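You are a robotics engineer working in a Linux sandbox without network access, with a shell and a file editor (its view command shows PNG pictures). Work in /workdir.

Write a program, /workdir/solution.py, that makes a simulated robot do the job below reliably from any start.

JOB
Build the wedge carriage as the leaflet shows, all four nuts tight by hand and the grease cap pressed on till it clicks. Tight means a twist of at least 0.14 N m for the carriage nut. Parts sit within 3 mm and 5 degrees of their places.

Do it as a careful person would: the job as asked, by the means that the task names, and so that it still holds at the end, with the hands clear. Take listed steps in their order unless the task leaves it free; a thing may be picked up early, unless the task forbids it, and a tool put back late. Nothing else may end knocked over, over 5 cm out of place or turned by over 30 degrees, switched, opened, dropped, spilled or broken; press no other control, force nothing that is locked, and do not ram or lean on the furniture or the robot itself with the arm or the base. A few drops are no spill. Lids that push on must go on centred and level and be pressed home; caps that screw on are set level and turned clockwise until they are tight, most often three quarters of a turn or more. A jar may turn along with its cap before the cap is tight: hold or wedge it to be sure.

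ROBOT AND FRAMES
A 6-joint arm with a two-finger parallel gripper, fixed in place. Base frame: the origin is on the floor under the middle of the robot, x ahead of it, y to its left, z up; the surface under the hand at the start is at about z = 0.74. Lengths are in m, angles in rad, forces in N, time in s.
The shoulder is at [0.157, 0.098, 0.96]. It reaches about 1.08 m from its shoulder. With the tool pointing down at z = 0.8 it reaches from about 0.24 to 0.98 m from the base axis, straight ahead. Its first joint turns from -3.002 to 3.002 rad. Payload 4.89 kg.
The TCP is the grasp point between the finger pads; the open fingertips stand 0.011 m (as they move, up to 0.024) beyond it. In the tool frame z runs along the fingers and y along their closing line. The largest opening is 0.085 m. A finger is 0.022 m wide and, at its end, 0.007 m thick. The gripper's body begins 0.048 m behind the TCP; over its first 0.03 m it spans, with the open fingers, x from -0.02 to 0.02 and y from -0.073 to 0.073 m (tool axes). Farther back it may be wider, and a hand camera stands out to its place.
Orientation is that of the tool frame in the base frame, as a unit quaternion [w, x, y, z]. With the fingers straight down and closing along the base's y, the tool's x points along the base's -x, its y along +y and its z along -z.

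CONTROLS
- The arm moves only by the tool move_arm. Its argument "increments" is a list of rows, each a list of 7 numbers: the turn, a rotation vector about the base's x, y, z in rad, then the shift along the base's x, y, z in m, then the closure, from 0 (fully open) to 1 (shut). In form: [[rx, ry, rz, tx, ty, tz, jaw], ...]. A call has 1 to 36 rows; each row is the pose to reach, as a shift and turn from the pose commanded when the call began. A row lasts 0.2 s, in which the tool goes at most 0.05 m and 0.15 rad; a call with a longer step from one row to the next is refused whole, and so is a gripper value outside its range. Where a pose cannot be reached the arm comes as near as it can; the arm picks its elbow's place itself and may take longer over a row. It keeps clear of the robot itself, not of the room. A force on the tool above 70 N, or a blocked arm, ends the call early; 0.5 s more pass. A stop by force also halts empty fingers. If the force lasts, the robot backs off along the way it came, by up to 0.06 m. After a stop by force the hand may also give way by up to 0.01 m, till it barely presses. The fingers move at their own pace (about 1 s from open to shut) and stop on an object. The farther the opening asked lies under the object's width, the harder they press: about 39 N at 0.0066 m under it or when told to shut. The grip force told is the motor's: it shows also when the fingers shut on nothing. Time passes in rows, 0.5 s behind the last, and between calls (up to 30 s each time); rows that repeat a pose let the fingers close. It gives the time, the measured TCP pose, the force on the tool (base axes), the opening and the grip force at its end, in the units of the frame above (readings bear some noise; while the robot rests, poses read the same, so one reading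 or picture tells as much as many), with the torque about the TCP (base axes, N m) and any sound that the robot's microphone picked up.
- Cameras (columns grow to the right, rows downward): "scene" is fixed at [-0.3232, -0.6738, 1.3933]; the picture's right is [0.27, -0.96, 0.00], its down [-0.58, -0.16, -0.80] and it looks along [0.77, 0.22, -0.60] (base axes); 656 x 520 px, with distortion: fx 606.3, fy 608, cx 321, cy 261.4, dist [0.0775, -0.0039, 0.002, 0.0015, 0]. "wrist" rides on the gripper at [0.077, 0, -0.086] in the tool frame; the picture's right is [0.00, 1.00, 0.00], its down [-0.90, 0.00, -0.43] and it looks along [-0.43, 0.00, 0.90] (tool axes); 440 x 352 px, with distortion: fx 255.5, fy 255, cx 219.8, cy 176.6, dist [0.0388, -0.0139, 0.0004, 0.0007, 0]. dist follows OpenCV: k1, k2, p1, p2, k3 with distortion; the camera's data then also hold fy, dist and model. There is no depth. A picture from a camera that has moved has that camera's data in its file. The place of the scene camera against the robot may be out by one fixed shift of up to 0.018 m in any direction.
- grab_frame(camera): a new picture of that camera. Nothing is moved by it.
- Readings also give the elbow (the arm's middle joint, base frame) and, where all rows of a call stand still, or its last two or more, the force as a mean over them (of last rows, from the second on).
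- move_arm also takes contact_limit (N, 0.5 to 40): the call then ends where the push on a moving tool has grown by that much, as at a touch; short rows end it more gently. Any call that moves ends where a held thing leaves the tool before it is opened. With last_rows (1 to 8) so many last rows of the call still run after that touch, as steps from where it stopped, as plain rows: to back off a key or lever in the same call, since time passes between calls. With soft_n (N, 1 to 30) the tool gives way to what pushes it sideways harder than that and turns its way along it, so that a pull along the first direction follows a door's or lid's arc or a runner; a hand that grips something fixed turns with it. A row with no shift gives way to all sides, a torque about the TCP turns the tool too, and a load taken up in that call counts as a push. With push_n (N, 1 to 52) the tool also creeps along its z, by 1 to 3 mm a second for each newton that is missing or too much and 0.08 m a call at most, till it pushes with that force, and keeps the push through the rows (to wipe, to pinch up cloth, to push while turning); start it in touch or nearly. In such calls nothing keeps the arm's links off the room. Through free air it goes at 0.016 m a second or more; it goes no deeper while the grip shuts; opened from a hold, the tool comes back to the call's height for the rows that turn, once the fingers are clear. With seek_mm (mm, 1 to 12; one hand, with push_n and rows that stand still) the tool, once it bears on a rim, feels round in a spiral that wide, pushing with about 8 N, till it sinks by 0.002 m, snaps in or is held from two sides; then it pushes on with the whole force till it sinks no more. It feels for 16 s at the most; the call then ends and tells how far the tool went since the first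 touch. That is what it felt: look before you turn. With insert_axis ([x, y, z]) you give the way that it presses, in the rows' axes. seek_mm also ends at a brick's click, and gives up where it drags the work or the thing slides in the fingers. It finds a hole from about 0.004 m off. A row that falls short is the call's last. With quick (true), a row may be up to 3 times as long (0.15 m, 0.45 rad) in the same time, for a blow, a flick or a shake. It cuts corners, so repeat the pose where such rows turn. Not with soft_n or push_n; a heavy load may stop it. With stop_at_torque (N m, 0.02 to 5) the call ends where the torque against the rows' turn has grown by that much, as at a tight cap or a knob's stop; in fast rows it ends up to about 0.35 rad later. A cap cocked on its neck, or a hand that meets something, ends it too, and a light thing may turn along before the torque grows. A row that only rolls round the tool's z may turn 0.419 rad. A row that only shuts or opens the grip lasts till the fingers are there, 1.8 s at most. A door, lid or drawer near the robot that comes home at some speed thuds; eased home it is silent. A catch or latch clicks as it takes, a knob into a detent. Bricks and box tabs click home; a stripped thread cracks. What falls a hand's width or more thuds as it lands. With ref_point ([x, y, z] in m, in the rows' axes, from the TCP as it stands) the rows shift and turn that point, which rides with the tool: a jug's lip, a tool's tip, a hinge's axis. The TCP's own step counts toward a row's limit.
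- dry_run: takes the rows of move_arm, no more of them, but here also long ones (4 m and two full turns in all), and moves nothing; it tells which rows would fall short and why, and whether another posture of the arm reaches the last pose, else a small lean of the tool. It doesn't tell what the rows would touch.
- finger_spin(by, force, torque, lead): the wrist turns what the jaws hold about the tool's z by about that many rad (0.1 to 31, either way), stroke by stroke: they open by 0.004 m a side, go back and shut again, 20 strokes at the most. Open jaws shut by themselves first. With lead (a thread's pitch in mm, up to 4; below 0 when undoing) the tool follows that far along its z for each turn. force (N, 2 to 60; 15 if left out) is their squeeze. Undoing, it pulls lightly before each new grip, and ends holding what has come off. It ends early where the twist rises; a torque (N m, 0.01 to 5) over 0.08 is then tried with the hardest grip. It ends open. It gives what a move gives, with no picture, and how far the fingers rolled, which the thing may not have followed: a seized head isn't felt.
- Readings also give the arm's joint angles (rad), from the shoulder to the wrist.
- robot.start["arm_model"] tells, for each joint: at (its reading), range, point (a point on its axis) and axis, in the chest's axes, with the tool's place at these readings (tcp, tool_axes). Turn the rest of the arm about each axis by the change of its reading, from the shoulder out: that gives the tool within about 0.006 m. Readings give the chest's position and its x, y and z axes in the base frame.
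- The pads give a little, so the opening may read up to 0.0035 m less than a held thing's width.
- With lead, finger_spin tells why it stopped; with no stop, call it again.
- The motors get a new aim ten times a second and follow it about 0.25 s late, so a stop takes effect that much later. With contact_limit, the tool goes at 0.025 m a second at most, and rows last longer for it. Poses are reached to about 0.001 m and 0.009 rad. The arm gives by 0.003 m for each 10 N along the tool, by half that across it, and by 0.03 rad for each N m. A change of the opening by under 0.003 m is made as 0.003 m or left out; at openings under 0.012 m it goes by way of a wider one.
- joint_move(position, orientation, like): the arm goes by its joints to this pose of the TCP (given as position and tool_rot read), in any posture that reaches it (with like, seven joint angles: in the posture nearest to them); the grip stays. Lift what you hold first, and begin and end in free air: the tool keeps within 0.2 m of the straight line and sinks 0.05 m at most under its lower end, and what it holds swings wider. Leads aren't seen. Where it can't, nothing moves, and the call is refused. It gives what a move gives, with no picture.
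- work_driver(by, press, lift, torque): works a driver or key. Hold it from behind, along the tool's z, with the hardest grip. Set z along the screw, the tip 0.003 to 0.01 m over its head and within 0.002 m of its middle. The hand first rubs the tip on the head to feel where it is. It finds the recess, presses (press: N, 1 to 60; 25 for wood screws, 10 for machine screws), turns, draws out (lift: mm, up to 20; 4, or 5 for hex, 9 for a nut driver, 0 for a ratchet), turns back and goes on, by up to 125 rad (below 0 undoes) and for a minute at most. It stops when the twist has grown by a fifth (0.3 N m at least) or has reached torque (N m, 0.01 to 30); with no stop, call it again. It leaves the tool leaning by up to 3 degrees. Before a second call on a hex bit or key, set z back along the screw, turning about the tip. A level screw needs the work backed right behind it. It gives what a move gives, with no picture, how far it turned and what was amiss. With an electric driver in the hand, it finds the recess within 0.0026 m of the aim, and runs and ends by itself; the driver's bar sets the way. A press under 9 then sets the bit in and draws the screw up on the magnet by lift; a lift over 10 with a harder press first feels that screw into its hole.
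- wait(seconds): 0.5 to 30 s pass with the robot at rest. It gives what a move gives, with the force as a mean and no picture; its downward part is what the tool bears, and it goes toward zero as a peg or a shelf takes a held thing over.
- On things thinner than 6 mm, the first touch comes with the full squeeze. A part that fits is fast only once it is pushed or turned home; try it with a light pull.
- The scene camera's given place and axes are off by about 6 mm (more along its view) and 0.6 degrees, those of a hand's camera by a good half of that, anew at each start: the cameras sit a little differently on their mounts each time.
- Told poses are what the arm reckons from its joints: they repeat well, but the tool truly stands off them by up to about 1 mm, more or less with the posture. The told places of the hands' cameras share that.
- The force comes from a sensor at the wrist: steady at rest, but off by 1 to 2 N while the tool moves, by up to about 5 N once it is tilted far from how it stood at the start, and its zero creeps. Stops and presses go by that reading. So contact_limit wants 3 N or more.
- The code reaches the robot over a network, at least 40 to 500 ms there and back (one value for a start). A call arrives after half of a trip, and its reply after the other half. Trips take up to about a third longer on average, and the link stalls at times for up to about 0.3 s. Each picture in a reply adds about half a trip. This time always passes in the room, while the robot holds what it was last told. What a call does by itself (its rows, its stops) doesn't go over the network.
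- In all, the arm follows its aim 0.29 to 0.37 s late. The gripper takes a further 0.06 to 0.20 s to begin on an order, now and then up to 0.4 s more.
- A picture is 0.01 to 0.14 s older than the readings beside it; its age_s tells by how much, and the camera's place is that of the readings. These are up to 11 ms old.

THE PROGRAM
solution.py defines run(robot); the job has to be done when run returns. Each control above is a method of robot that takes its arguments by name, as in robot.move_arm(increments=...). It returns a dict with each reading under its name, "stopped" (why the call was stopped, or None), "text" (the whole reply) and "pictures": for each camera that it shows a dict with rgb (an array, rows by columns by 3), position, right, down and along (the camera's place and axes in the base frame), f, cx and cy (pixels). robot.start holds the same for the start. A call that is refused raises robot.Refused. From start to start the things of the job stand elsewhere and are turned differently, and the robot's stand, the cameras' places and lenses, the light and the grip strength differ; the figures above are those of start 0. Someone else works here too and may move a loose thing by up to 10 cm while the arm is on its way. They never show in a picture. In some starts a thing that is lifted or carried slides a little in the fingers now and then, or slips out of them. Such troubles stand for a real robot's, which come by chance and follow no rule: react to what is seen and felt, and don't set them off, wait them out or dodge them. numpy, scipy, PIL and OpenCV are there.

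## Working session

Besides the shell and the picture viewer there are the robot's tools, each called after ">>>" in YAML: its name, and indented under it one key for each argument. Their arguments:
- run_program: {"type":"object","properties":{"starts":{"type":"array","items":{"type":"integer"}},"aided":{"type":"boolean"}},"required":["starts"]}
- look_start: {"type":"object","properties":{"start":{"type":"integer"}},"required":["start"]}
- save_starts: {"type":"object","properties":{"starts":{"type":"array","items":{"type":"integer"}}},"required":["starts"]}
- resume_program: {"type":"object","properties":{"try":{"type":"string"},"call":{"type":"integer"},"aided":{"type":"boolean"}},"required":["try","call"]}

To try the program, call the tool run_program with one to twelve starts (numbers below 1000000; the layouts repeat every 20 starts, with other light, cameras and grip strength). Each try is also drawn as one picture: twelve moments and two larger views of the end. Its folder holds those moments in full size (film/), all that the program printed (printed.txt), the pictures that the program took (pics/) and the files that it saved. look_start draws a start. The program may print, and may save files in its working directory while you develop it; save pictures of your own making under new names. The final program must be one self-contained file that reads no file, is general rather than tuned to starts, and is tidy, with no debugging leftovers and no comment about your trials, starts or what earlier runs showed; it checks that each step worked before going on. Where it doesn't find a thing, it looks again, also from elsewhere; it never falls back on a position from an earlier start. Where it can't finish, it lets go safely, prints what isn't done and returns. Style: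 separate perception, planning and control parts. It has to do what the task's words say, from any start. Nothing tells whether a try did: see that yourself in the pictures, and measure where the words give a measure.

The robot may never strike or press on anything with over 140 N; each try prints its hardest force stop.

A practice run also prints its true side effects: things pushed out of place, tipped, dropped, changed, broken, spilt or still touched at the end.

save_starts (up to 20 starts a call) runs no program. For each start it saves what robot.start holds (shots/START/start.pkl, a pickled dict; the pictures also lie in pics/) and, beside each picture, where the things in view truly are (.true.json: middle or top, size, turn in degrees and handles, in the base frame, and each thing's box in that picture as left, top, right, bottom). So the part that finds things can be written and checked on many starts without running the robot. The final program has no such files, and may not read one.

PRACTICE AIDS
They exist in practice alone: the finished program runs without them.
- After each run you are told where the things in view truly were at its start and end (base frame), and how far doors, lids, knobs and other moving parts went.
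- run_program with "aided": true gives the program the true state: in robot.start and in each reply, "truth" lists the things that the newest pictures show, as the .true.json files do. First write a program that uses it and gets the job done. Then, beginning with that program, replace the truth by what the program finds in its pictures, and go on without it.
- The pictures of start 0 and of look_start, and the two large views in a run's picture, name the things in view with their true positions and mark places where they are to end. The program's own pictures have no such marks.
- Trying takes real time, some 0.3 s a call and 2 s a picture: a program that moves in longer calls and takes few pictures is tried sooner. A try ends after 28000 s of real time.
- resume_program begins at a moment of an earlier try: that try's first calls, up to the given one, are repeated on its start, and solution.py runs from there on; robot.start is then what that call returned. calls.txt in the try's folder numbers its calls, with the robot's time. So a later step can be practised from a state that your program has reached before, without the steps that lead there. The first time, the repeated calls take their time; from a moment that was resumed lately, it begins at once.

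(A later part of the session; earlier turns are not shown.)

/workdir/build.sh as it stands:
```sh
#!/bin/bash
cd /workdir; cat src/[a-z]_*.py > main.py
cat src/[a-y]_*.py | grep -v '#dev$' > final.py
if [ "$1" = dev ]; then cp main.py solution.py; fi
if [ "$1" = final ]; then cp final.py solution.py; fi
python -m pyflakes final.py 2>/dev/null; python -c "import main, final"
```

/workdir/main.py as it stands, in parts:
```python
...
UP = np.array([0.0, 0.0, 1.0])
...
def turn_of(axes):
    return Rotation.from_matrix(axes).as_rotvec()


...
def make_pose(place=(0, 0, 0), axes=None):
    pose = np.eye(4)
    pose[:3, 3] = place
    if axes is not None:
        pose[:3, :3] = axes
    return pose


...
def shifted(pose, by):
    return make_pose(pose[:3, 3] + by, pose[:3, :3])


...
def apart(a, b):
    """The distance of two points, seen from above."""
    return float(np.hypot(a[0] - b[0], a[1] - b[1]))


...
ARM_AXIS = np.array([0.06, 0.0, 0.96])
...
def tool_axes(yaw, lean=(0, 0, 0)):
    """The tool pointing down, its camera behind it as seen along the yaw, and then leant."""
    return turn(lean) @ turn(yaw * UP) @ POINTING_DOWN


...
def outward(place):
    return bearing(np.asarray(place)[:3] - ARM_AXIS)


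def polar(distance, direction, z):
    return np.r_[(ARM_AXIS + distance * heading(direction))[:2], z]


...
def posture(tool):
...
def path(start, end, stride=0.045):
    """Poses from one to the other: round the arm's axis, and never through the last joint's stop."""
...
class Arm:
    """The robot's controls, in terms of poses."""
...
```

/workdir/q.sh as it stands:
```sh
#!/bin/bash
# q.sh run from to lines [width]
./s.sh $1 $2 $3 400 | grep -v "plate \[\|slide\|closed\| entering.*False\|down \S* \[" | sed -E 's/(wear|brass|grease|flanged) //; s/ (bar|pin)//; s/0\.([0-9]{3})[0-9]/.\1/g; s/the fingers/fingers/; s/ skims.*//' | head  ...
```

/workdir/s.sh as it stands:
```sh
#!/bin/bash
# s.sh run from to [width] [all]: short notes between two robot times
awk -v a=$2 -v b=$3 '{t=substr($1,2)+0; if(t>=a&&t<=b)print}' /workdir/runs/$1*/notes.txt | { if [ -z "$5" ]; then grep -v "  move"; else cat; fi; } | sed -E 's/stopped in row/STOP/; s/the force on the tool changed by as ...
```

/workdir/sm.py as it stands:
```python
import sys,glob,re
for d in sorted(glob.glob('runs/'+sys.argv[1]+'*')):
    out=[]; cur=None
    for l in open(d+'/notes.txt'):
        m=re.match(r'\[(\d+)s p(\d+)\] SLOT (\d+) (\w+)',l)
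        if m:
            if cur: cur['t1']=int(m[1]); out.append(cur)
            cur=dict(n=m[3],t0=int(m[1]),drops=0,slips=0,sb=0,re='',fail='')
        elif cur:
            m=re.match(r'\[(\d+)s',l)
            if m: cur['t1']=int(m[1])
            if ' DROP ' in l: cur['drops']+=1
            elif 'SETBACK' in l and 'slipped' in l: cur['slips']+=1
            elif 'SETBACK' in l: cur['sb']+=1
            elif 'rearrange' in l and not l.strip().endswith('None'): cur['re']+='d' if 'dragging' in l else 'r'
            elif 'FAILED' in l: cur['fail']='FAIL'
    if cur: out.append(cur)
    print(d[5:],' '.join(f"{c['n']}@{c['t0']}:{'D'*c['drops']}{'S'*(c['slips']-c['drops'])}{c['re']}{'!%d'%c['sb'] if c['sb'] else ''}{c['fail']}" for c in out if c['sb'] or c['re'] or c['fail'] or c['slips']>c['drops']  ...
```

```bash
cd /workdir && python sm.py 021; python sm.py 026; ls runs/021_start317; ./q.sh 026_start337 0 100000 4000 | grep -n "SLOT 1[4-7]" 
```

```text
021_start301 6@1052:D!1 7@1762:!2FAIL 18@3256:DD 19@3701:DD!8FAIL | drops 11 slots 10 end 4598
021_start305 0@157:D!1 2@530:DS!2 3@841:DS 5@1216:D!1 6@1398:Drrrrrrrr!1 7@1794:Drrrrrr!4 11@2585:D!1 14@2795:DDD 18@3369:D!9FAIL 19@3562:!13FAIL | drops 16 slots 17 end 3641
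021_start306 1@273:D!1 5@866:D!5 7@1222:D!1FAIL 19@2357:DDrrrrrrrrr!1FAIL | drops 12 slots 10 end 3550
021_start309 2@411:DS 4@759:S 6@962:D 7@1259:FAIL 18@1769:DD | drops 10 slots 10 end 2242
026_start330 1@269:Dd 2@394:Drr 3@595:D!1 4@773:Dr 5@926:DSSSddd!3 10@1688:Dr 15@2273:S 16@2523:!1 17@3130:DS 18@3411:DDrrr 19@3752:Dd | drops 16 slots 20 end 3879
026_start331 3@484:Dr 4@665:Dr 5@822:Dd 12@1511:Dr!1 13@1699:Dr!5 15@2213:DS 18@3011:Drr 19@3242:DDrr | drops 17 slots 20 end 3481
026_start335 0@144:Dd 2@394:Drr 5@756:Dddddr 6@1056:Ddddr 8@1379:d 14@1834:Drr!1 15@2193:S 16@2495:drrddrdr!12FAIL 17@4985:Dr!1 18@5618:Dr | drops 13 slots 20 end 5875
026_start336 0@138:Dr 1@308:Dr 2@454:Ddr 3@659:Drr 4@852:DSrr 5@1103:Dd!11FAIL 18@1474:Drrrr!2FAIL | drops 8 slots 8 end 2532
026_start337 2@290:Drr 3@506:Drr!1 5@860:DDSr 8@1271:S 13@1671:Dr 14@1808:Dr 15@2096:DS 16@2456:r!2FAIL 17@3031:d!1FAIL 18@3594:DDrrrrr!1 19@4040:Drrrr | drops 16 slots 20 end 4317
026_start339 1@282:!1 2@436:D!1 3@576:Dr 4@761:Dr 5@925:Dr 6@1085:Dr 8@1348:Dr 14@1983:Sr!1 15@2366:Dr 16@2662:Dr 19@3373:Drrrrrrr | drops 17 slots 20 end 3783
026_start346 1@236:Dr 4@589:Dr 11@1349:Dd 14@1624:Dr!1 15@1996:DS 16@2397:r 17@2656:rrrrrrdrd!9FAIL 18@4282:Drr 19@4571:DDFAIL | drops 15 slots 20 end 5112
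calls.txt
film
film.png
kept
notes.txt
pics
printed.txt
solution.py
198:[1808s p241] SLOT 14 nut real 2088 cpu 153
219:[2096s p256] SLOT 15 nut real 2818 cpu 167
245:[2456s p279] SLOT 16 nut real 3676 cpu 195
301:[3031s p430] SLOT 17 nut real 4252 cpu 319Traceback (most recent call last):
  File "/workdir/sm.py", line 18, in <module>
    print(d[5:],' '.join(f"{c['n']}@{c['t0']}:{'D'*c['drops']}{'S'*(c['slips']-c['drops'])}{c['re']}{'!%d'%c['sb'] if c['sb'] else ''}{c['fail']}" for c in out if c['sb'] or c['re'] or c['fail'] or c['slips']>c['drops'] or c['t1']-c['t0']>260), '| drops',sum(c['drops'] for c in out),'slots',len(out),'end',out[-1]['t1'] if out else 0)
                ~~~~~~~~^^^^^^^^^^^^^^^^^^^^^^^^^^^^^^^^^^^^^^^^^^^^^^^^^^^^^^^^^^^^^^^^^^^^^^^^^^^^^^^^^^^^^^^^^^^^^^^^^^^^^^^^^^^^^^^^^^^^^^^^^^^^^^^^^^^^^^^^^^^^^^^^^^^^^^^^^^^^^^^^^^^^^^^^^^^^^^^^^^^^^^^^^^^^^^^^^^^^^^^^^^^^^^^^^^^^^^^^^^^
  File "/workdir/sm.py", line 18, in <genexpr>
    print(d[5:],' '.join(f"{c['n']}@{c['t0']}:{'D'*c['drops']}{'S'*(c['slips']-c['drops'])}{c['re']}{'!%d'%c['sb'] if c['sb'] else ''}{c['fail']}" for c in out if c['sb'] or c['re'] or c['fail'] or c['slips']>c['drops'] or c['t1']-c['t0']>260), '| drops',sum(c['drops'] for c in out),'slots',len(out),'end',out[-1]['t1'] if out else 0)
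                                                                                                                                                                                                                               ~^^^^^^
KeyError: 't1'
```

```bash
cd /workdir && python - <<'E'
import json,glob,numpy as np
for s in range(20):
    seen={}
    for f in glob.glob(f'shots/{s}/pics/*.true.json'):
        t=json.load(open(f))
        th=t['things'] if isinstance(t,dict) else t
        for x in th: seen[x['name']]=x
    out=[]
    for x in seen.values():
        c=x.get('centre') or x.get('middle')
        if c is None: continue
        b=np.arctan2(c[1],c[0]-0.06); r=np.hypot(c[0]-.06,c[1])
        sw=b-np.arcsin(min(1,.1335/r))
        if sw<-1.75 or b>0.9: out.append(f"{x['name']}({c[0]:.3f},{c[1]:.3f}) sw{sw:.3f}")
    print(s,len(seen),out)
E
grep -l "shoulder" start0/* 2>/dev/null | head; python - <<'E'
import pickle
for s in (1,3,17):
    st=pickle.load(open(f'/workdir/shots/{s}/start.pkl','rb'))
    print({k:v for k,v in st.items() if k not in('pictures','text','arm_model')})
print(st['arm_model'])
E
```

```text
0 8 []
1 8 []
2 8 []
3 8 []
4 8 []
5 8 ['flanged bush(0.048,-0.575) sw-1.826']
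6 8 []
7 8 ['flanged bush(0.067,-0.646) sw-1.768']
8 8 []
9 8 []
10 8 []
11 8 []
12 8 []
13 8 []
14 8 []
15 8 []
16 8 []
17 8 ['thick washer(0.078,-0.643) sw-1.752']
18 8 []
19 8 []
{'stopped': None, 'time': 0.0, 'position': [0.3561, -0.2432, 1.0271], 'tool_rot': [0.0, 0.0, 1.0, 0.0], 'contact_force': [0.0, 0.0, 0.0], 'moment': [0.0, 0.0, 0.0], 'width': 0.0851, 'finger_force': 0.0, 'joint angles': [-1.045, -0.286, 0.0, 2.112, 1.824, 1.571, -1.045], 'elbow': [0.0061, 0.108, 1.3679], 'chest position': [-0.0, 0.0, 0.9601], 'chest axes': [[1.0, 0.0, 0.0], [0.0, 1.0, 0.0], [0.0, 0.0, 1.0]]}
{'stopped': None, 'time': 0.0, 'position': [0.5471, -0.2438, 1.0233], 'tool_rot': [0.0, -0.001, 1.0, 0.001], 'contact_force': [0.0, 0.0, 0.0], 'moment': [0.0, 0.0, 0.0], 'width': 0.0851, 'finger_force': 0.0, 'joint angles': [-0.712, 0.127, 0.0, 1.744, 1.871, 1.571, -0.714], 'elbow': [0.105, -0.0301, 1.3821], 'chest position': [0.0002, 0.0, 0.96], 'chest axes': [[1.0, -0.0002, 0.0], [0.0002, 1.0, 0.0], [0.0, 0.0, 1.0]]}
{'stopped': None, 'time': 0.0, 'position': [0.2921, -0.3899, 0.9811], 'tool_rot': [0.001, 0.001, 1.0, 0.001], 'contact_force': [0.0, 0.0, 0.0], 'moment': [0.0, 0.0, 0.0], 'width': 0.0851, 'finger_force': 0.1, 'joint angles': [-1.333, -0.056, 0.0, 2.049, 1.993, 1.569, -1.333], 'elbow': [0.061, 0.0251, 1.3839], 'chest position': [-0.0002, -0.0, 0.9599], 'chest axes': [[1.0, -0.0002, 0.0], [0.0002, 1.0, 0.0], [0.0, 0.0, 1.0]]}
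{'at': [-1.33396, -0.0555, 0.0, 2.04937, 1.99299, 1.56957, -1.33326], 'range': [[-2.96706, 2.96706], [-1.65806, 1.95477], [0.0, 0.0], [0.03491, 2.86234], [-1.15192, 4.76475], [-2.96706, 2.96706], [-3.05433, 3.05433]], 'point': [[0.06, 0.0, 0.0], [0.1941, 0.0324, 0.0], [0.1941, 0.0324, 0.0], [0.0613, 0.0246, 0.4243], [0.1452, -0.3229, 0.2634], [0.2686, -0.2931, 0.2634], [0.2922, -0.3902, 0.1633]], 'axis': [[0.0, 0.0, 1.0], [0.9721, 0.2347, 0.0], [0.0, 0.0, 0.0], [0.9721, 0.2347, 0.0], [-0.9721, -0.2347, 0.0], [-0.2347, 0.9721, 0.0009], [0.001, 0.0012, -1.0]], 'slides': [False, False, False, False, False, False, False], 'tcp': [0.2923, -0.39, 0.0213], 'tool_axes': [[-1.0, 0.0007, -0.001], [0.0007, 1.0, 0.0012], [0.001, 0.0012, -1.0]]}
```

```bash
cd /workdir && ./q.sh 026_start337 2456 3100 45 200; cat x4.py x5.py | head -80
```

```text
[2456s p279] touch True 0.3 [-1.7 -1.3 0.8]
[2456s p279] SLOT 16 nut real 3676 cpu 195
[2457s p279] search nut 0.06 TRUE 
[2457s p279] search nut 0.19 TRUE 
[2523s p302] bush 0.84(0.117,-0.687,0.765) L0.28(0.103,-0.701,0.756) L0.20(0.005,-0.746,0.756)
[2523s p302] nut 0.80(-0.044,-0.594,0.745) L0.73(-0.004,-0.581,0.748) L0.50(0.008,-0.579,0.762) L0.33(0.497,-1.001,0.748)
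[2523s p302] cap 0.92(0.008,-0.751,0.746) L0.34(0.128,-0.676,0.760) L0.24(0.107,-0.701,0.761)
[2523s p302] search nut 0.06 TRUE 
[2523s p302] search nut 0.19 TRUE 
[2523s p302] search nut 0.06 TRUE 
[2523s p302] search nut 0.19 TRUE 
[2593s p325] bush 0.85(0.117,-0.687,0.765) L0.21(0.012,-0.748,0.756)
[2593s p325] nut 0.87(-0.044,-0.595,0.745) L0.54(-0.006,-0.580,0.748) L0.37(0.001,-0.586,0.762) L0.25(-0.165,-0.663,0.748)
[2593s p325] cap L0.95(0.008,-0.750,0.747) 0.32(0.108,-0.674,0.760) L0.28(0.103,-0.683,0.761)
[2593s p325] search nut 0.06 TRUE 
[2593s p325] search nut 0.19 TRUE 
[2593s p325] search nut 0.06 TRUE 
[2593s p325] search nut 0.19 TRUE 
[2614s p328] search nut 0.19 0.60@62(.296,-.471,.765) 0.47@81(.398,-.364,.775) TRUE 
[2631s p331] search nut 0.06 TRUE 
[2647s p334] search nut 0.06 0.46@73(.395,-.363,.764) TRUE 
[2665s p337] search nut 0.19 0.81@57(.389,-.365,.769) 0.55@78(.241,-.252,.749) 0.41@65(.165,-.216,.751) TRUE 
[2680s p340] search nut 0.06 0.47@71(.396,-.364,.763) TRUE 
[2680s p340] rearrange nut regrasp w10 open24 lean19 roll19 mid[ 7. 0. 24.] -> lean50 roll-50 tilt140 low4.3 at[ 0.29 -0.353]
[2700s p340] reached [ 0. 0.2 0.2 0.9 -0.1 -0.3] [-1.5 -1.6 0.4]
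[2703s p340] SETBACK the nut isn't between fingers as it should be 
[2716s p343] search nut 0.06 0.45@77(.402,-.354,.766) TRUE 
[2732s p346] search nut 0.19 0.42@75(.246,-.217,.747) TRUE 
[2732s p346] search nut 0.06 TRUE 
[2801s p369] bush 0.86(0.117,-0.687,0.765) L0.28(0.103,-0.701,0.756) L0.18(0.006,-0.745,0.756)
[2801s p369] nut 0.84(-0.044,-0.594,0.745) L0.72(-0.003,-0.581,0.748) L0.49(0.009,-0.578,0.762) L0.37(0.492,-1.002,0.748)
[2801s p369] cap 0.97(0.008,-0.751,0.746) L0.27(0.116,-0.705,0.760) 0.25(0.125,-0.672,0.760)
[2801s p369] search nut 0.06 TRUE 
[2801s p369] search nut 0.19 TRUE 
[2801s p369] search nut 0.06 TRUE 
[2801s p369] search nut 0.19 TRUE 
[2872s p392] bush 0.86(0.117,-0.687,0.765) L0.17(0.013,-0.750,0.756)
[2872s p392] nut 0.84(-0.044,-0.595,0.745) L0.62(-0.005,-0.580,0.748) L0.33(0.002,-0.587,0.762)
[2872s p392] cap L0.93(0.008,-0.751,0.747) L0.30(0.109,-0.673,0.761) L0.19(0.017,-0.752,0.746)
[2872s p392] search nut 0.06 TRUE 
[2872s p392] search nut 0.19 TRUE 
[2872s p392] search nut 0.06 TRUE 
[2872s p392] search nut 0.19 TRUE 
[2892s p395] search nut 0.19 0.55@58(.393,-.555,.767) 0.46@82(.401,-.357,.764) TRUE 
[2909s p398] search nut 0.06 TRUE 


def run(robot):
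    import pickle
    arm = Arm(robot)
    rng = np.random.default_rng(1)
    out = []
    for n in range(1500):
        direction = rng.uniform(-1.9, 0.4)
        lean = rng.uniform(0.2, 1.05) * heading(rng.uniform(0, 6.28))
        tool = make_pose(polar(rng.uniform(0.33, 0.8), direction, rng.uniform(0.755, 0.8)), tool_axes(direction + rng.uniform(-2, 2), lean))
        if not reachable(tool):
            continue
        poses = path(arm.aim, shifted(tool, 0.08 * UP), 0.045)
        poses = poses[::-3][::-1] + [shifted(tool, 0.04 * UP), tool]
        start = arm.aim
        rows = [[*turn_of(pose[:3, :3] @ start[:3, :3].T).tolist(), *(pose - start)[:3, 3].tolist(), 0.0] for pose in poses]
        try:
            r = robot.dry_run(increments=rows)
        except robot.Refused as e:
            print("refused", e)
            continue
        out.append((tool, len(rows), r))
        if n < 6:
            print({k: v for k, v in r.items() if k != "pictures"})
    pickle.dump(out, open("dry.pkl", "wb"))


def run(robot):
    job = Job(robot)
    restore(job)
    arm, layout = job.arm, job.layout
    if not layout.bench:
        job.persist(job.prepare, tries=3)
    checkpoint(job)
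    for n in (4, 10, 14, 19, 0, 6, 8, 18, 2):
        slot = SLOTS[n]
        kind = slot.kind
        try:
            job.fetch(slot)
            job.free_hand()
            thing = job.locate(slot)
            for k, force in enumerate((4, 10, 20, 10)):
                way = thing.pose[:3, 1 if k < 3 else 0] * (1, -1, 1, 1)[k]
                way = unit(way * (1, 1, 0))
                top = np.r_[thing.middle[:2], thing.corners[:, 2].max() + finger_reach(0)]
                yaws = [bearing(thing.pose[:, 0]) + j * np.pi for j in (0, 1)]
                tool = min((make_pose(top, tool_axes(y)) for y in yaws), key=lambda t: abs(posture(t).roll))
                arm.opening = 0.0
                job.travel(raised(tool, 0))
                arm.grip(0.0)
                arm.feel(shifted(tool, 5 * MM * UP), 5, 5 * MM)
                arm.feel(shifted(tool, -3 * MM * UP), 3, MM)
                arm.follow([arm.aim] * 2)
                arm.follow([shifted(arm.aim, -UP * (force - arm.force[2]) / STIFFNESS)] * 3)
                f0 = arm.force
                arm.follow([shifted(arm.aim, 0.003 * j * way) for j in range(1, 8)])
                f1 = arm.force
                job.rise()
                before = thing
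                layout.loose.remove(thing)
                found = job.search(slot, thing.middle + 0.01 * way, Thing(kind, shifted(thing.pose, 0.021 * way)))
                if not found:
                    print(kind.name, "lost")
                    break
                thing = found[0]
                layout.loose.append(thing)
                print(kind.name, force, "F", np.round(f0, 1), np.round(f1, 1), "moved", round((thing.middle - before.middle) @ way * 1000, 1),
                      "turn", round(wrap(bearing(thing.pose[:, 0]) - bearing(before.pose[:, 0]), np.pi) / DEG), "tilt", round(thing.tilt / DEG))
        except Setback as e:
            print(kind.name, e)
        job.tried = []
```

```bash
cd /workdir && ls runs/*/dry.pkl; ./build.sh; python - <<'E'
import pickle,glob
from main import *
for f in glob.glob('runs/*/dry.pkl'):
    out=pickle.load(open(f,'rb'))
    print(f,len(out))
    rows=[]
    for tool,n,r in out:
        p=posture(tool)
        if p.swing<-1.8: rows.append((round(p.swing,3),round(apart(tool[:3,3],ARM_AXIS),2),round(outward(tool[:3,3]),2),n,r['text'][:230].replace('\n',' | ')))
    for r in sorted(rows)[:70]: print(r)
E
```

```text
runs/022_start305/dry.pkl
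runs/022_start305/dry.pkl 1463
(np.float64(-3.124), 0.33, -1.59, 6, "would fall short: row 3, 4, 5, 6 (row 3: the arm would meet the robot's body; short by 0.039 m and 0.14 rad; no clear posture reaches the last pose from here)")
(np.float64(-2.703), 0.4, -1.71, 5, "would fall short: row 3, 4, 5 (row 3: the arm would meet the robot's body; short by 0.1 m and 0.279 rad; no clear posture reaches the last pose from here)")
(np.float64(-2.7), 0.42, -1.88, 8, "would fall short: row 3, 4, 5, 6, 7, 8 (row 3: the arm would meet the robot's body; short by 0.018 m and 0.07 rad; no clear posture reaches the last pose from here)")
(np.float64(-2.659), 0.39, -1.89, 6, "would fall short: row 2, 3, 4, 5, 6 (row 2: the arm would meet the robot's body; short by 0.045 m and 0.122 rad; no clear posture reaches the last pose from here; it does with the tool turned by [0.035, -0.454, 0.262] rad about th")
(np.float64(-2.616), 0.34, -1.78, 7, "would fall short: row 3, 4, 5, 6, 7 (row 3: the arm would meet the robot's body; short by 0.013 m and 0.052 rad; no clear posture reaches the last pose from here)")
(np.float64(-2.616), 0.37, -1.81, 10, "would fall short: row 4, 5, 6, 7, 8, 9, 10 (row 4: the arm would meet the robot's body; short by 0.02 m and 0.122 rad; no clear posture reaches the last pose from here)")
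(np.float64(-2.603), 0.33, -1.32, 5, "would fall short: row 3, 4, 5 (row 3: the arm would meet the robot's body; short by 0.047 m and 0.192 rad; no clear posture reaches the last pose from here)")
(np.float64(-2.595), 0.46, -1.76, 13, "would fall short: row 6, 7, 8, 9, 10, 11, 12, 13 (row 6: the arm would meet the robot's body; short by 0.008 m and 0.07 rad; no clear posture reaches the last pose from here)")
(np.float64(-2.592), 0.42, -1.82, 6, "would fall short: row 2, 3, 4, 5, 6 (row 2: the arm would meet the robot's body; short by 0.036 m and 0.105 rad; no clear posture reaches the last pose from here; it does with the tool turned by [0.017, -0.454, 0.262] rad about th")
(np.float64(-2.584), 0.39, -1.58, 13, "would fall short: row 9, 10, 11, 12, 13 (row 9: the arm would meet the robot's body; short by 0.027 m and 0.314 rad; no clear posture reaches the last pose from here)")
(np.float64(-2.569), 0.37, -1.8, 7, "would fall short: row 3, 4, 5, 6, 7 (row 3: the arm would meet the robot's body; short by 0.019 m and 0.07 rad; no clear posture reaches the last pose from here)")
(np.float64(-2.569), 0.44, -1.77, 8, "would fall short: row 4, 5, 6, 7, 8 (row 4: the arm would meet the robot's body; short by 0.059 m and 0.244 rad; no clear posture reaches the last pose from here)")
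(np.float64(-2.487), 0.4, -1.87, 8, "would fall short: row 3, 4, 5, 6, 7, 8 (row 3: the arm would meet the robot's body; short by 0.021 m and 0.07 rad; no clear posture reaches the last pose from here; it does with the tool turned by [0.105, -0.506, 0.07] rad about t")
(np.float64(-2.474), 0.4, -1.68, 6, "would fall short: row 3, 4, 5, 6 (row 3: the arm would meet the robot's body; short by 0.068 m and 0.209 rad; no clear posture reaches the last pose from here)")
(np.float64(-2.473), 0.36, -1.81, 6, "would fall short: row 4, 5, 6 (row 4: the arm would meet the robot's body; short by 0.063 m and 0.122 rad; no clear posture reaches the last pose from here; it does with the tool turned by [0.175, 0.384, -0.314] rad about the base")
(np.float64(-2.462), 0.41, -1.82, 10, "would fall short: row 5, 6, 7, 8, 9, 10 (row 5: the arm would meet the robot's body; short by 0.048 m and 0.297 rad; no clear posture reaches the last pose from here)")
(np.float64(-2.447), 0.41, -1.8, 12, "would fall short: row 5, 6, 7, 8, 9, 10, 11, 12 (row 5: the arm would meet the robot's body; short by 0.024 m and 0.209 rad; no clear posture reaches the last pose from here; it does with the tool turned by [0.209, -0.419, 0.227] ")
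(np.float64(-2.431), 0.35, -1.75, 6, "would fall short: row 2, 3, 4, 5, 6 (row 2: the arm would meet the robot's body; short by 0.018 m and 0.052 rad; no clear posture reaches the last pose from here)")
(np.float64(-2.429), 0.41, -1.69, 7, "would fall short: row 3, 4, 5, 6, 7 (row 3: the arm would meet the robot's body; short by 0.011 m and 0.035 rad; no clear posture reaches the last pose from here)")
(np.float64(-2.419), 0.41, -1.61, 7, "would fall short: row 4, 5, 6, 7 (row 4: the arm would meet the robot's body; short by 0.077 m and 0.262 rad; no clear posture reaches the last pose from here)")
(np.float64(-2.406), 0.34, -1.72, 9, "would fall short: row 4, 5, 6, 7, 8, 9 (row 4: the arm would meet the robot's body; short by 0.027 m and 0.175 rad; no clear posture reaches the last pose from here)")
(np.float64(-2.397), 0.45, -1.85, 6, "would fall short: row 3, 4, 5, 6 (row 3: the arm would meet the robot's body; short by 0.008 m and 0.017 rad; no clear posture reaches the last pose from here)")
(np.float64(-2.396), 0.39, -1.67, 5, "would fall short: row 2, 3, 4, 5 (row 2: the arm would meet the robot's body; short by 0.068 m and 0.157 rad; no clear posture reaches the last pose from here; it does with the tool turned by [0.035, -0.524, 0.07] rad about the ba")
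(np.float64(-2.375), 0.37, -1.89, 9, "would fall short: row 5, 6, 7, 8, 9 (row 5: the arm would meet the robot's body; short by 0.065 m and 0.279 rad; no clear posture reaches the last pose from here; it does with the tool turned by [0.349, -0.087, 0.384] rad about th")
(np.float64(-2.366), 0.37, -1.41, 5, "would fall short: row 2, 3, 4, 5 (row 2: the arm would meet the robot's body; short by 0.027 m and 0.087 rad; no clear posture reaches the last pose from here)")
(np.float64(-2.354), 0.43, -1.79, 6, "would fall short: row 3, 4, 5, 6 (row 3: the arm would meet the robot's body; short by 0.099 m and 0.262 rad; no clear posture reaches the last pose from here)")
(np.float64(-2.338), 0.44, -1.76, 7, "would fall short: row 3, 4, 5, 6, 7 (row 3: the arm would meet the robot's body; short by 0.042 m and 0.157 rad; no clear posture reaches the last pose from here)")
(np.float64(-2.329), 0.44, -1.77, 6, "would fall short: row 3, 4, 5, 6 (row 3: the arm would meet the robot's body; short by 0.079 m and 0.157 rad; no clear posture reaches the last pose from here; it does with the tool turned by [-0.052, -0.506, -0.14] rad about the ")
(np.float64(-2.294), 0.44, -1.53, 7, "would fall short: row 4, 5, 6, 7 (row 4: the arm would meet the robot's body; short by 0.055 m and 0.209 rad; no clear posture reaches the last pose from here)")
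(np.float64(-2.294), 0.65, -1.81, 8, "would fall short: row 5, 6, 7, 8 (row 5: the arm would meet the robot's body; short by 0.088 m and 0.244 rad; no clear posture reaches the last pose from here; it does with the tool turned by [0.279, -0.262, 0.367] rad about the b")
(np.float64(-2.284), 0.47, -1.52, 10, "would fall short: row 5, 6, 7, 8, 9, 10 (row 5: the arm would meet the robot's body; short by 0.029 m and 0.209 rad; no clear posture reaches the last pose from here; it does with the tool turned by [0.105, -0.122, 0.209] rad abou")
(np.float64(-2.281), 0.34, -1.09, 9, "would fall short: row 6, 7, 8, 9 (row 6: the arm would meet the robot's body; short by 0.008 m and 0.07 rad; no clear posture reaches the last pose from here)")
(np.float64(-2.275), 0.43, -1.89, 13, "would fall short: row 9, 10, 11, 12, 13 (row 9: the arm would meet the robot's body; short by 0.018 m and 0.157 rad; no clear posture reaches the last pose from here)")
(np.float64(-2.275), 0.54, -1.86, 7, "would fall short: row 4, 5, 6, 7 (row 4: the arm would meet the robot's body; short by 0.058 m and 0.052 rad; no clear posture reaches the last pose from here; it does with the tool turned by [0.07, 0.471, -0.227] rad about the ba")
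(np.float64(-2.269), 0.69, -1.89, 8, "would fall short: row 4, 5, 6, 7, 8 (row 4: the arm would meet the robot's body; short by 0.017 m and 0.017 rad; no clear posture reaches the last pose from here; it does with the tool turned by [0.192, 0.122, 0.122] rad about the")
(np.float64(-2.264), 0.78, -1.83, 13, "would fall short: row 8, 9, 10, 11, 12, 13 (row 8: the arm would meet the robot's body; short by 0.061 m and 0.314 rad; another posture of the arm reaches the last pose)")
(np.float64(-2.261), 0.52, -1.87, 6, "would fall short: row 3, 4, 5, 6 (row 3: the arm would meet the robot's body; short by 0.052 m and 0.087 rad; no clear posture reaches the last pose from here; it does with the tool turned by [0.227, 0.384, -0.262] rad about the b")
(np.float64(-2.249), 0.68, -1.85, 13, "would fall short: row 8, 9, 10, 11, 12, 13 (row 8: the arm would meet the robot's body; short by 0.043 m and 0.262 rad; no clear posture reaches the last pose from here; it does with the tool turned by [0.157, -0.14, 0.14] rad abo")
(np.float64(-2.242), 0.51, -1.76, 9, "would fall short: row 5, 6, 7, 8, 9 (row 5: the arm would meet the robot's body; short by 0.007 m and 0.035 rad; no clear posture reaches the last pose from here; it does with the tool turned by [0.367, -0.279, 0.262] rad about th")
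(np.float64(-2.242), 0.8, -1.83, 9, "would fall short: row 5, 6, 7, 8, 9 (row 5: the arm would meet the robot's body; short by 0.057 m and 0.157 rad; another posture of the arm reaches the last pose)")
(np.float64(-2.227), 0.39, -1.83, 12, "would fall short: row 9, 10, 11, 12 (row 9: the arm would meet the robot's body; short by 0.04 m and 0.349 rad; no clear posture reaches the last pose from here; it does with the tool turned by [0.384, 0.192, -0.297] rad about the")
(np.float64(-2.227), 0.44, -1.82, 10, "would fall short: row 6, 7, 8, 9, 10 (row 6: the arm would meet the robot's body; short by 0.041 m and 0.244 rad; no clear posture reaches the last pose from here; it does with the tool turned by [0.157, 0.471, -0.175] rad about t")
(np.float64(-2.227), 0.6, -1.72, 9, "would fall short: row 6, 7, 8, 9 (row 6: the arm would meet the robot's body; short by 0.053 m and 0.209 rad; no clear posture reaches the last pose from here; it does with the tool turned by [-0.227, -0.122, 0.0] rad about the ba")
(np.float64(-2.223), 0.33, -1.29, 5, "would fall short: row 3, 4, 5 (row 3: the arm would meet the robot's body; short by 0.087 m and 0.279 rad; no clear posture reaches the last pose from here; it does with the tool turned by [0.367, 0.192, 0.314] rad about the base ")
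(np.float64(-2.223), 0.77, -1.83, 8, "would fall short: row 4, 5, 6, 7, 8 (row 4: the arm would meet the robot's body; short by 0.013 m and 0.017 rad; another posture of the arm reaches the last pose)")
(np.float64(-2.221), 0.33, -1.67, 11, "would fall short: row 7, 8, 9, 10, 11 (row 7: the arm would meet the robot's body; short by 0.018 m and 0.175 rad; no clear posture reaches the last pose from here; it does with the tool turned by [0.14, 0.489, -0.122] rad about t")
(np.float64(-2.221), 0.45, -1.8, 6, "would fall short: row 3, 4, 5, 6 (row 3: the arm would meet the robot's body; short by 0.033 m and 0.07 rad; no clear posture reaches the last pose from here; it does with the tool turned by [0.035, 0.506, -0.14] rad about the bas")
(np.float64(-2.218), 0.47, -1.76, 10, "would fall short: row 6, 7, 8, 9, 10 (row 6: the arm would meet the robot's body; short by 0.042 m and 0.262 rad; no clear posture reaches the last pose from here)")
(np.float64(-2.216), 0.39, -1.69, 7, "would fall short: row 4, 5, 6, 7 (row 4: the arm would meet the robot's body; short by 0.063 m and 0.297 rad; no clear posture reaches the last pose from here; it does with the tool turned by [0.401, 0.332, 0.052] rad about the ba")
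(np.float64(-2.214), 0.55, -1.71, 6, "would fall short: row 3, 4, 5, 6 (row 3: the arm would meet the robot's body; short by 0.034 m and 0.07 rad; no clear posture reaches the last pose from here; it does with the tool turned by [0.017, 0.297, -0.419] rad about the ba")
(np.float64(-2.206), 0.53, -1.79, 10, "would fall short: row 7, 8, 9, 10 (row 7: the arm would meet the robot's body; short by 0.068 m and 0.367 rad; no clear posture reaches the last pose from here; it does with the tool turned by [0.122, 0.471, -0.175] rad about the ")
(np.float64(-2.194), 0.6, -1.82, 7, "would fall short: row 4, 5, 6, 7 (row 4: the arm would meet the robot's body; short by 0.012 m and 0.0 rad; no clear posture reaches the last pose from here; it does with the tool turned by [0.367, 0.367, 0.052] rad about the base")
(np.float64(-2.192), 0.39, -1.7, 10, "would fall short: row 6, 7, 8, 9, 10 (row 6: the arm would meet the robot's body; short by 0.039 m and 0.279 rad; no clear posture reaches the last pose from here; it does with the tool turned by [0.192, 0.489, -0.017] rad about t")
(np.float64(-2.185), 0.76, -1.74, 8, "would fall short: row 4, 5, 6, 7, 8 (row 4: the arm would meet the robot's body; short by 0.011 m and 0.017 rad; another posture of the arm reaches the last pose)")
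(np.float64(-2.176), 0.35, -1.62, 8, "would fall short: row 5, 6, 7, 8 (row 5: the arm would meet the robot's body; short by 0.038 m and 0.209 rad; no clear posture reaches the last pose from here; it does with the tool turned by [0.209, 0.471, -0.052] rad about the b")
(np.float64(-2.167), 0.79, -1.79, 9, "would fall short: row 6, 7, 8, 9 (row 6: the arm would meet the robot's body; short by 0.076 m and 0.192 rad; another posture of the arm reaches the last pose)")
(np.float64(-2.161), 0.41, -1.6, 5, "would fall short: row 3, 4, 5 (row 3: the arm would meet the robot's body; short by 0.135 m and 0.227 rad; no clear posture reaches the last pose from here; it does with the tool turned by [0.157, 0.489, 0.105] rad about the base ")
(np.float64(-2.158), 0.76, -1.81, 9, "would fall short: row 6, 7, 8, 9 (row 6: the arm would meet the robot's body; short by 0.087 m and 0.262 rad; another posture of the arm reaches the last pose)")
(np.float64(-2.156), 0.61, -1.86, 7, "would fall short: row 5, 6, 7 (row 5: the arm would meet the robot's body; short by 0.105 m and 0.052 rad; no clear posture reaches the last pose from here; it does with the tool turned by [0.017, 0.506, -0.14] rad about the base ")
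(np.float64(-2.151), 0.69, -1.73, 8, "would fall short: row 5, 6, 7, 8 (row 5: the arm would meet the robot's body; short by 0.048 m and 0.14 rad; another posture of the arm reaches the last pose)")
(np.float64(-2.146), 0.46, -1.68, 6, "would fall short: row 3, 4, 5, 6 (row 3: the arm would meet the robot's body; short by 0.018 m and 0.052 rad; no clear posture reaches the last pose from here; it does with the tool turned by [0.175, 0.489, -0.035] rad about the b")
(np.float64(-2.146), 0.46, -1.66, 10, "would fall short: row 7, 8, 9, 10 (row 7: the arm would meet the robot's body; short by 0.045 m and 0.314 rad; no clear posture reaches the last pose from here; it does with the tool turned by [0.192, 0.297, 0.384] rad about the b")
(np.float64(-2.145), 0.49, -1.6, 5, "would fall short: row 3, 4, 5 (row 3: the arm would meet the robot's body; short by 0.129 m and 0.227 rad; no clear posture reaches the last pose from here; it does with the tool turned by [-0.122, 0.454, -0.244] rad about the bas")
(np.float64(-2.142), 0.52, -1.74, 6, "would fall short: row 3, 4, 5, 6 (row 3: the arm would meet the robot's body; short by 0.032 m and 0.07 rad; no clear posture reaches the last pose from here; it does with the tool turned by [0.0, 0.209, 0.157] rad about the base ")
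(np.float64(-2.124), 0.42, -1.57, 5, "would fall short: row 3, 4, 5 (row 3: the arm would meet the robot's body; short by 0.07 m and 0.175 rad; no clear posture reaches the last pose from here; it does with the tool turned by [-0.175, 0.489, 0.035] rad about the base ")
(np.float64(-2.121), 0.67, -1.71, 7, "would fall short: row 4, 5, 6, 7 (row 4: the arm would meet the robot's body; short by 0.02 m and 0.035 rad; no clear posture reaches the last pose from here; it does with the tool turned by [-0.367, 0.227, -0.297] rad about the b")
(np.float64(-2.119), 0.6, -1.71, 7, "would fall short: row 5, 6, 7 (row 5: the arm would meet the robot's body; short by 0.081 m and 0.14 rad; no clear posture reaches the last pose from here; it does with the tool turned by [-0.209, 0.122, -0.122] rad about the base")
(np.float64(-2.116), 0.66, -1.7, 10, "would fall short: row 7, 8, 9, 10 (row 7: the arm would meet the robot's body; short by 0.049 m and 0.209 rad; another posture of the arm reaches the last pose)")
(np.float64(-2.113), 0.35, -1.54, 5, "would fall short: row 3, 4, 5 (row 3: the arm would meet the robot's body; short by 0.111 m and 0.175 rad; no clear posture reaches the last pose from here; it does with the tool turned by [-0.157, 0.506, 0.0] rad about the base a")
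(np.float64(-2.113), 0.53, -1.6, 6, "would fall short: row 4, 5, 6 (row 4: the arm would meet the robot's body; short by 0.114 m and 0.175 rad; no clear posture reaches the last pose from here; it does with the tool turned by [0.035, 0.454, -0.279] rad about the base")
```

```bash
cd /workdir && python - <<'E'
import pickle,glob
from main import *
T=pickle.load(open('truth.pkl','rb'))
print(type(T), list(T)[:3])
for s,th in sorted(T.items()):
    out=[]
    items=th.values() if isinstance(th,dict) else th
    for x in items:
        try: c=x.get('centre') or x.get('middle')
        except Exception: c=None
        if c is None: continue
        b=np.arctan2(c[1],c[0]-0.06); r=np.hypot(c[0]-.06,c[1])
        sw=b-np.arcsin(min(1,.1335/r))
        if sw<-1.8: out.append(f"{x['name'][:8]}({c[0]:.3f},{c[1]:.3f}) sw{sw:.3f}")
    if out: print(s,out)
out=pickle.load(open('runs/022_start305/dry.pkl','rb'))
rows=sorted((round(posture(tool).swing,3),round(apart(tool[:3,3],ARM_AXIS),2),round(apart(posture(tool).joints[0],ARM_AXIS),2),'ok' if 'fall short' not in r['text'] else 'BODY' if 'body' in r['text'] else 'other') for tool,n,r in out)
print(' '.join(f"{a}/{b}/{c}:{d}" for a,b,c,d in rows if -2.06<a<-1.86))
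for s in (1,3,5,17):
    st=pickle.load(open(f'/workdir/shots/{s}/start.pkl','rb')); print(s,st['pictures']['scene']['position'])
E
```

```text
<class 'dict'> [0, 1, 2]
5 ['flanged (0.048,-0.575) sw-1.826']
-2.043/0.61/0.66:BODY -2.04/0.48/0.56:BODY -2.039/0.53/0.64:BODY -2.038/0.67/0.71:BODY -2.038/0.7/0.64:BODY -2.037/0.6/0.48:BODY -2.033/0.4/0.54:BODY -2.029/0.66/0.68:BODY -2.028/0.71/0.8:ok -2.022/0.51/0.43:BODY -2.02/0.51/0.47:BODY -2.02/0.55/0.69:BODY -2.019/0.46/0.62:BODY -2.018/0.65/0.63:BODY -2.011/0.41/0.46:BODY -2.01/0.51/0.43:BODY -2.007/0.55/0.66:BODY -2.007/0.67/0.62:BODY -2.005/0.58/0.66:BODY -2.004/0.48/0.46:BODY -2.003/0.53/0.58:BODY -2.003/0.62/0.66:BODY -1.996/0.49/0.45:BODY -1.993/0.34/0.42:BODY -1.993/0.65/0.46:BODY -1.991/0.62/0.71:ok -1.99/0.69/0.65:other -1.987/0.58/0.53:BODY -1.986/0.76/0.59:ok -1.985/0.54/0.41:BODY -1.984/0.44/0.62:BODY -1.982/0.74/0.84:other -1.98/0.45/0.39:BODY -1.98/0.77/0.61:ok -1.979/0.8/0.71:other -1.976/0.59/0.47:BODY -1.975/0.45/0.5:BODY -1.974/0.35/0.17:BODY -1.969/0.35/0.5:BODY -1.963/0.45/0.49:BODY -1.96/0.43/0.44:BODY -1.959/0.41/0.57:BODY -1.958/0.49/0.57:BODY -1.954/0.39/0.29:BODY -1.954/0.72/0.7:ok -1.953/0.4/0.58:BODY -1.953/0.71/0.72:ok -1.951/0.74/0.7:ok -1.95/0.7/0.73:BODY -1.947/0.45/0.28:BODY -1.944/0.58/0.66:BODY -1.943/0.46/0.46:BODY -1.942/0.39/0.4:BODY -1.941/0.33/0.2:BODY -1.941/0.55/0.75:ok -1.939/0.34/0.4:BODY -1.931/0.38/0.39:BODY -1.926/0.75/0.76:ok -1.924/0.59/0.46:BODY -1.92/0.7/0.51:ok -1.919/0.73/0.86:ok -1.914/0.74/0.79:ok -1.913/0.48/0.58:ok -1.913/0.54/0.62:BODY -1.909/0.57/0.6:ok -1.904/0.44/0.35:BODY -1.9/0.37/0.35:BODY -1.898/0.6/0.67:ok -1.897/0.64/0.66:ok -1.897/0.66/0.74:ok -1.895/0.64/0.49:ok -1.893/0.34/0.22:BODY -1.893/0.62/0.44:ok -1.89/0.57/0.47:ok -1.89/0.65/0.68:other -1.89/0.7/0.86:other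 -1.889/0.48/0.52:ok -1.889/0.58/0.6:ok -1.886/0.52/0.59:ok -1.885/0.52/0.69:ok -1.882/0.58/0.6:ok -1.881/0.48/0.43:ok -1.88/0.57/0.43:ok -1.878/0.39/0.49:ok -1.876/0.59/0.6:ok -1.876/0.68/0.86:ok -1.875/0.34/0.3:ok -1.874/0.58/0.58:ok -1.873/0.46/0.49:ok -1.873/0.78/0.6:ok -1.871/0.49/0.5:ok -1.868/0.61/0.56:ok -1.866/0.47/0.34:BODY -1.865/0.61/0.55:ok
1 [ 0.3108 -0.144   1.8625]
3 [ 0.1435 -0.0429  1.8065]
5 [ 0.2616 -0.017   1.7958]
17 [-0.1599 -0.1896  2.1222]
```

```bash
cd /workdir && python - <<'E'
import pickle,glob
from main import *
seen=set()
for d in sorted(glob.glob('runs/0[12]*')):
    lay=int(d.split('start')[1])%20
    if lay in seen or not os.path.exists(d+'/state0.pkl'): continue
    st=pickle.load(open(d+'/state0.pkl','rb')); seen.add(lay)
    out=[]
    for name,pose,w in st['loose']:
        c=pose[:3,3]; b=outward(c); r=apart(c,ARM_AXIS); sw=b-np.arcsin(.1335/r)
        if sw<-1.8: out.append(f"{name[:8]}({c[0]:.3f},{c[1]:.3f}) r{r:.2f} sw{sw:.3f}")
    print(d[5:],lay,out)
print(sorted(set(range(20))-seen))
E
ls runs/004_start101 runs/004_start103 | head -20
```

```text
015_start200 0 []
016_start202 2 ['nut(0.040,-0.672) r0.67 sw-1.801']
019_start208 8 []
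019_start210 10 []
019_start213 13 []
019_start214 14 []
019_start215 15 []
019_start216 16 []
021_start301 1 ['nut(-0.040,-0.702) r0.71 sw-1.901']
021_start305 5 ['flanged (0.048,-0.575) r0.57 sw-1.825']
021_start306 6 ['nut(0.010,-0.651) r0.65 sw-1.853']
021_start309 9 []
021_start319 19 ['nut(0.026,-0.670) r0.67 sw-1.822']
023_start317 17 ['nut(-0.044,-0.595) r0.60 sw-1.967', 'nut(-0.009,-0.584) r0.59 sw-1.917', 'grease c(0.007,-0.751) r0.75 sw-1.819']
024_start323 3 ['nut(0.013,-0.549) r0.55 sw-1.901']
024_start324 4 []
026_start331 11 []
[7, 12, 18]
runs/004_start101:
calls.txt
film
film.png
log.pkl
pics
printed.txt
solution.py

runs/004_start103:
calls.txt
film
film.png
log.pkl
pics
printed.txt
solution.py
```

```bash
cd /workdir && cat > x7.py <<'E'


def run(robot):
    arm = Arm(robot)
    def ok(tool):
        poses = path(arm.aim, shifted(tool, 0.04 * UP), 0.045)
        poses = poses[::-3][::-1] + [tool]
        start = arm.aim
        rows = [[*turn_of(pose[:3, :3] @ start[:3, :3].T).tolist(), *(pose - start)[:3, 3].tolist(), 0.0] for pose in poses]
        return "fall short" not in robot.dry_run(increments=rows)["text"]
    for z in (0.755, 0.83, 0.95):
        line = []
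        for r in (0.45, 0.52, 0.6, 0.68, 0.76):
            lo, hi = -2.1, -1.4
            for _ in range(7):
                mid = (lo + hi) / 2
                tool = make_pose(polar(r, mid, z), tool_axes(mid))
                lo, hi = (lo, mid) if ok(tool) else (mid, hi)
            line.append(f"{r}:{posture(make_pose(polar(r, hi, z), tool_axes(hi))).swing:.3f}")
        print(z, *line)
E
./build.sh; cat main.py x7.py > solution.py
```

```text
(no output)
```

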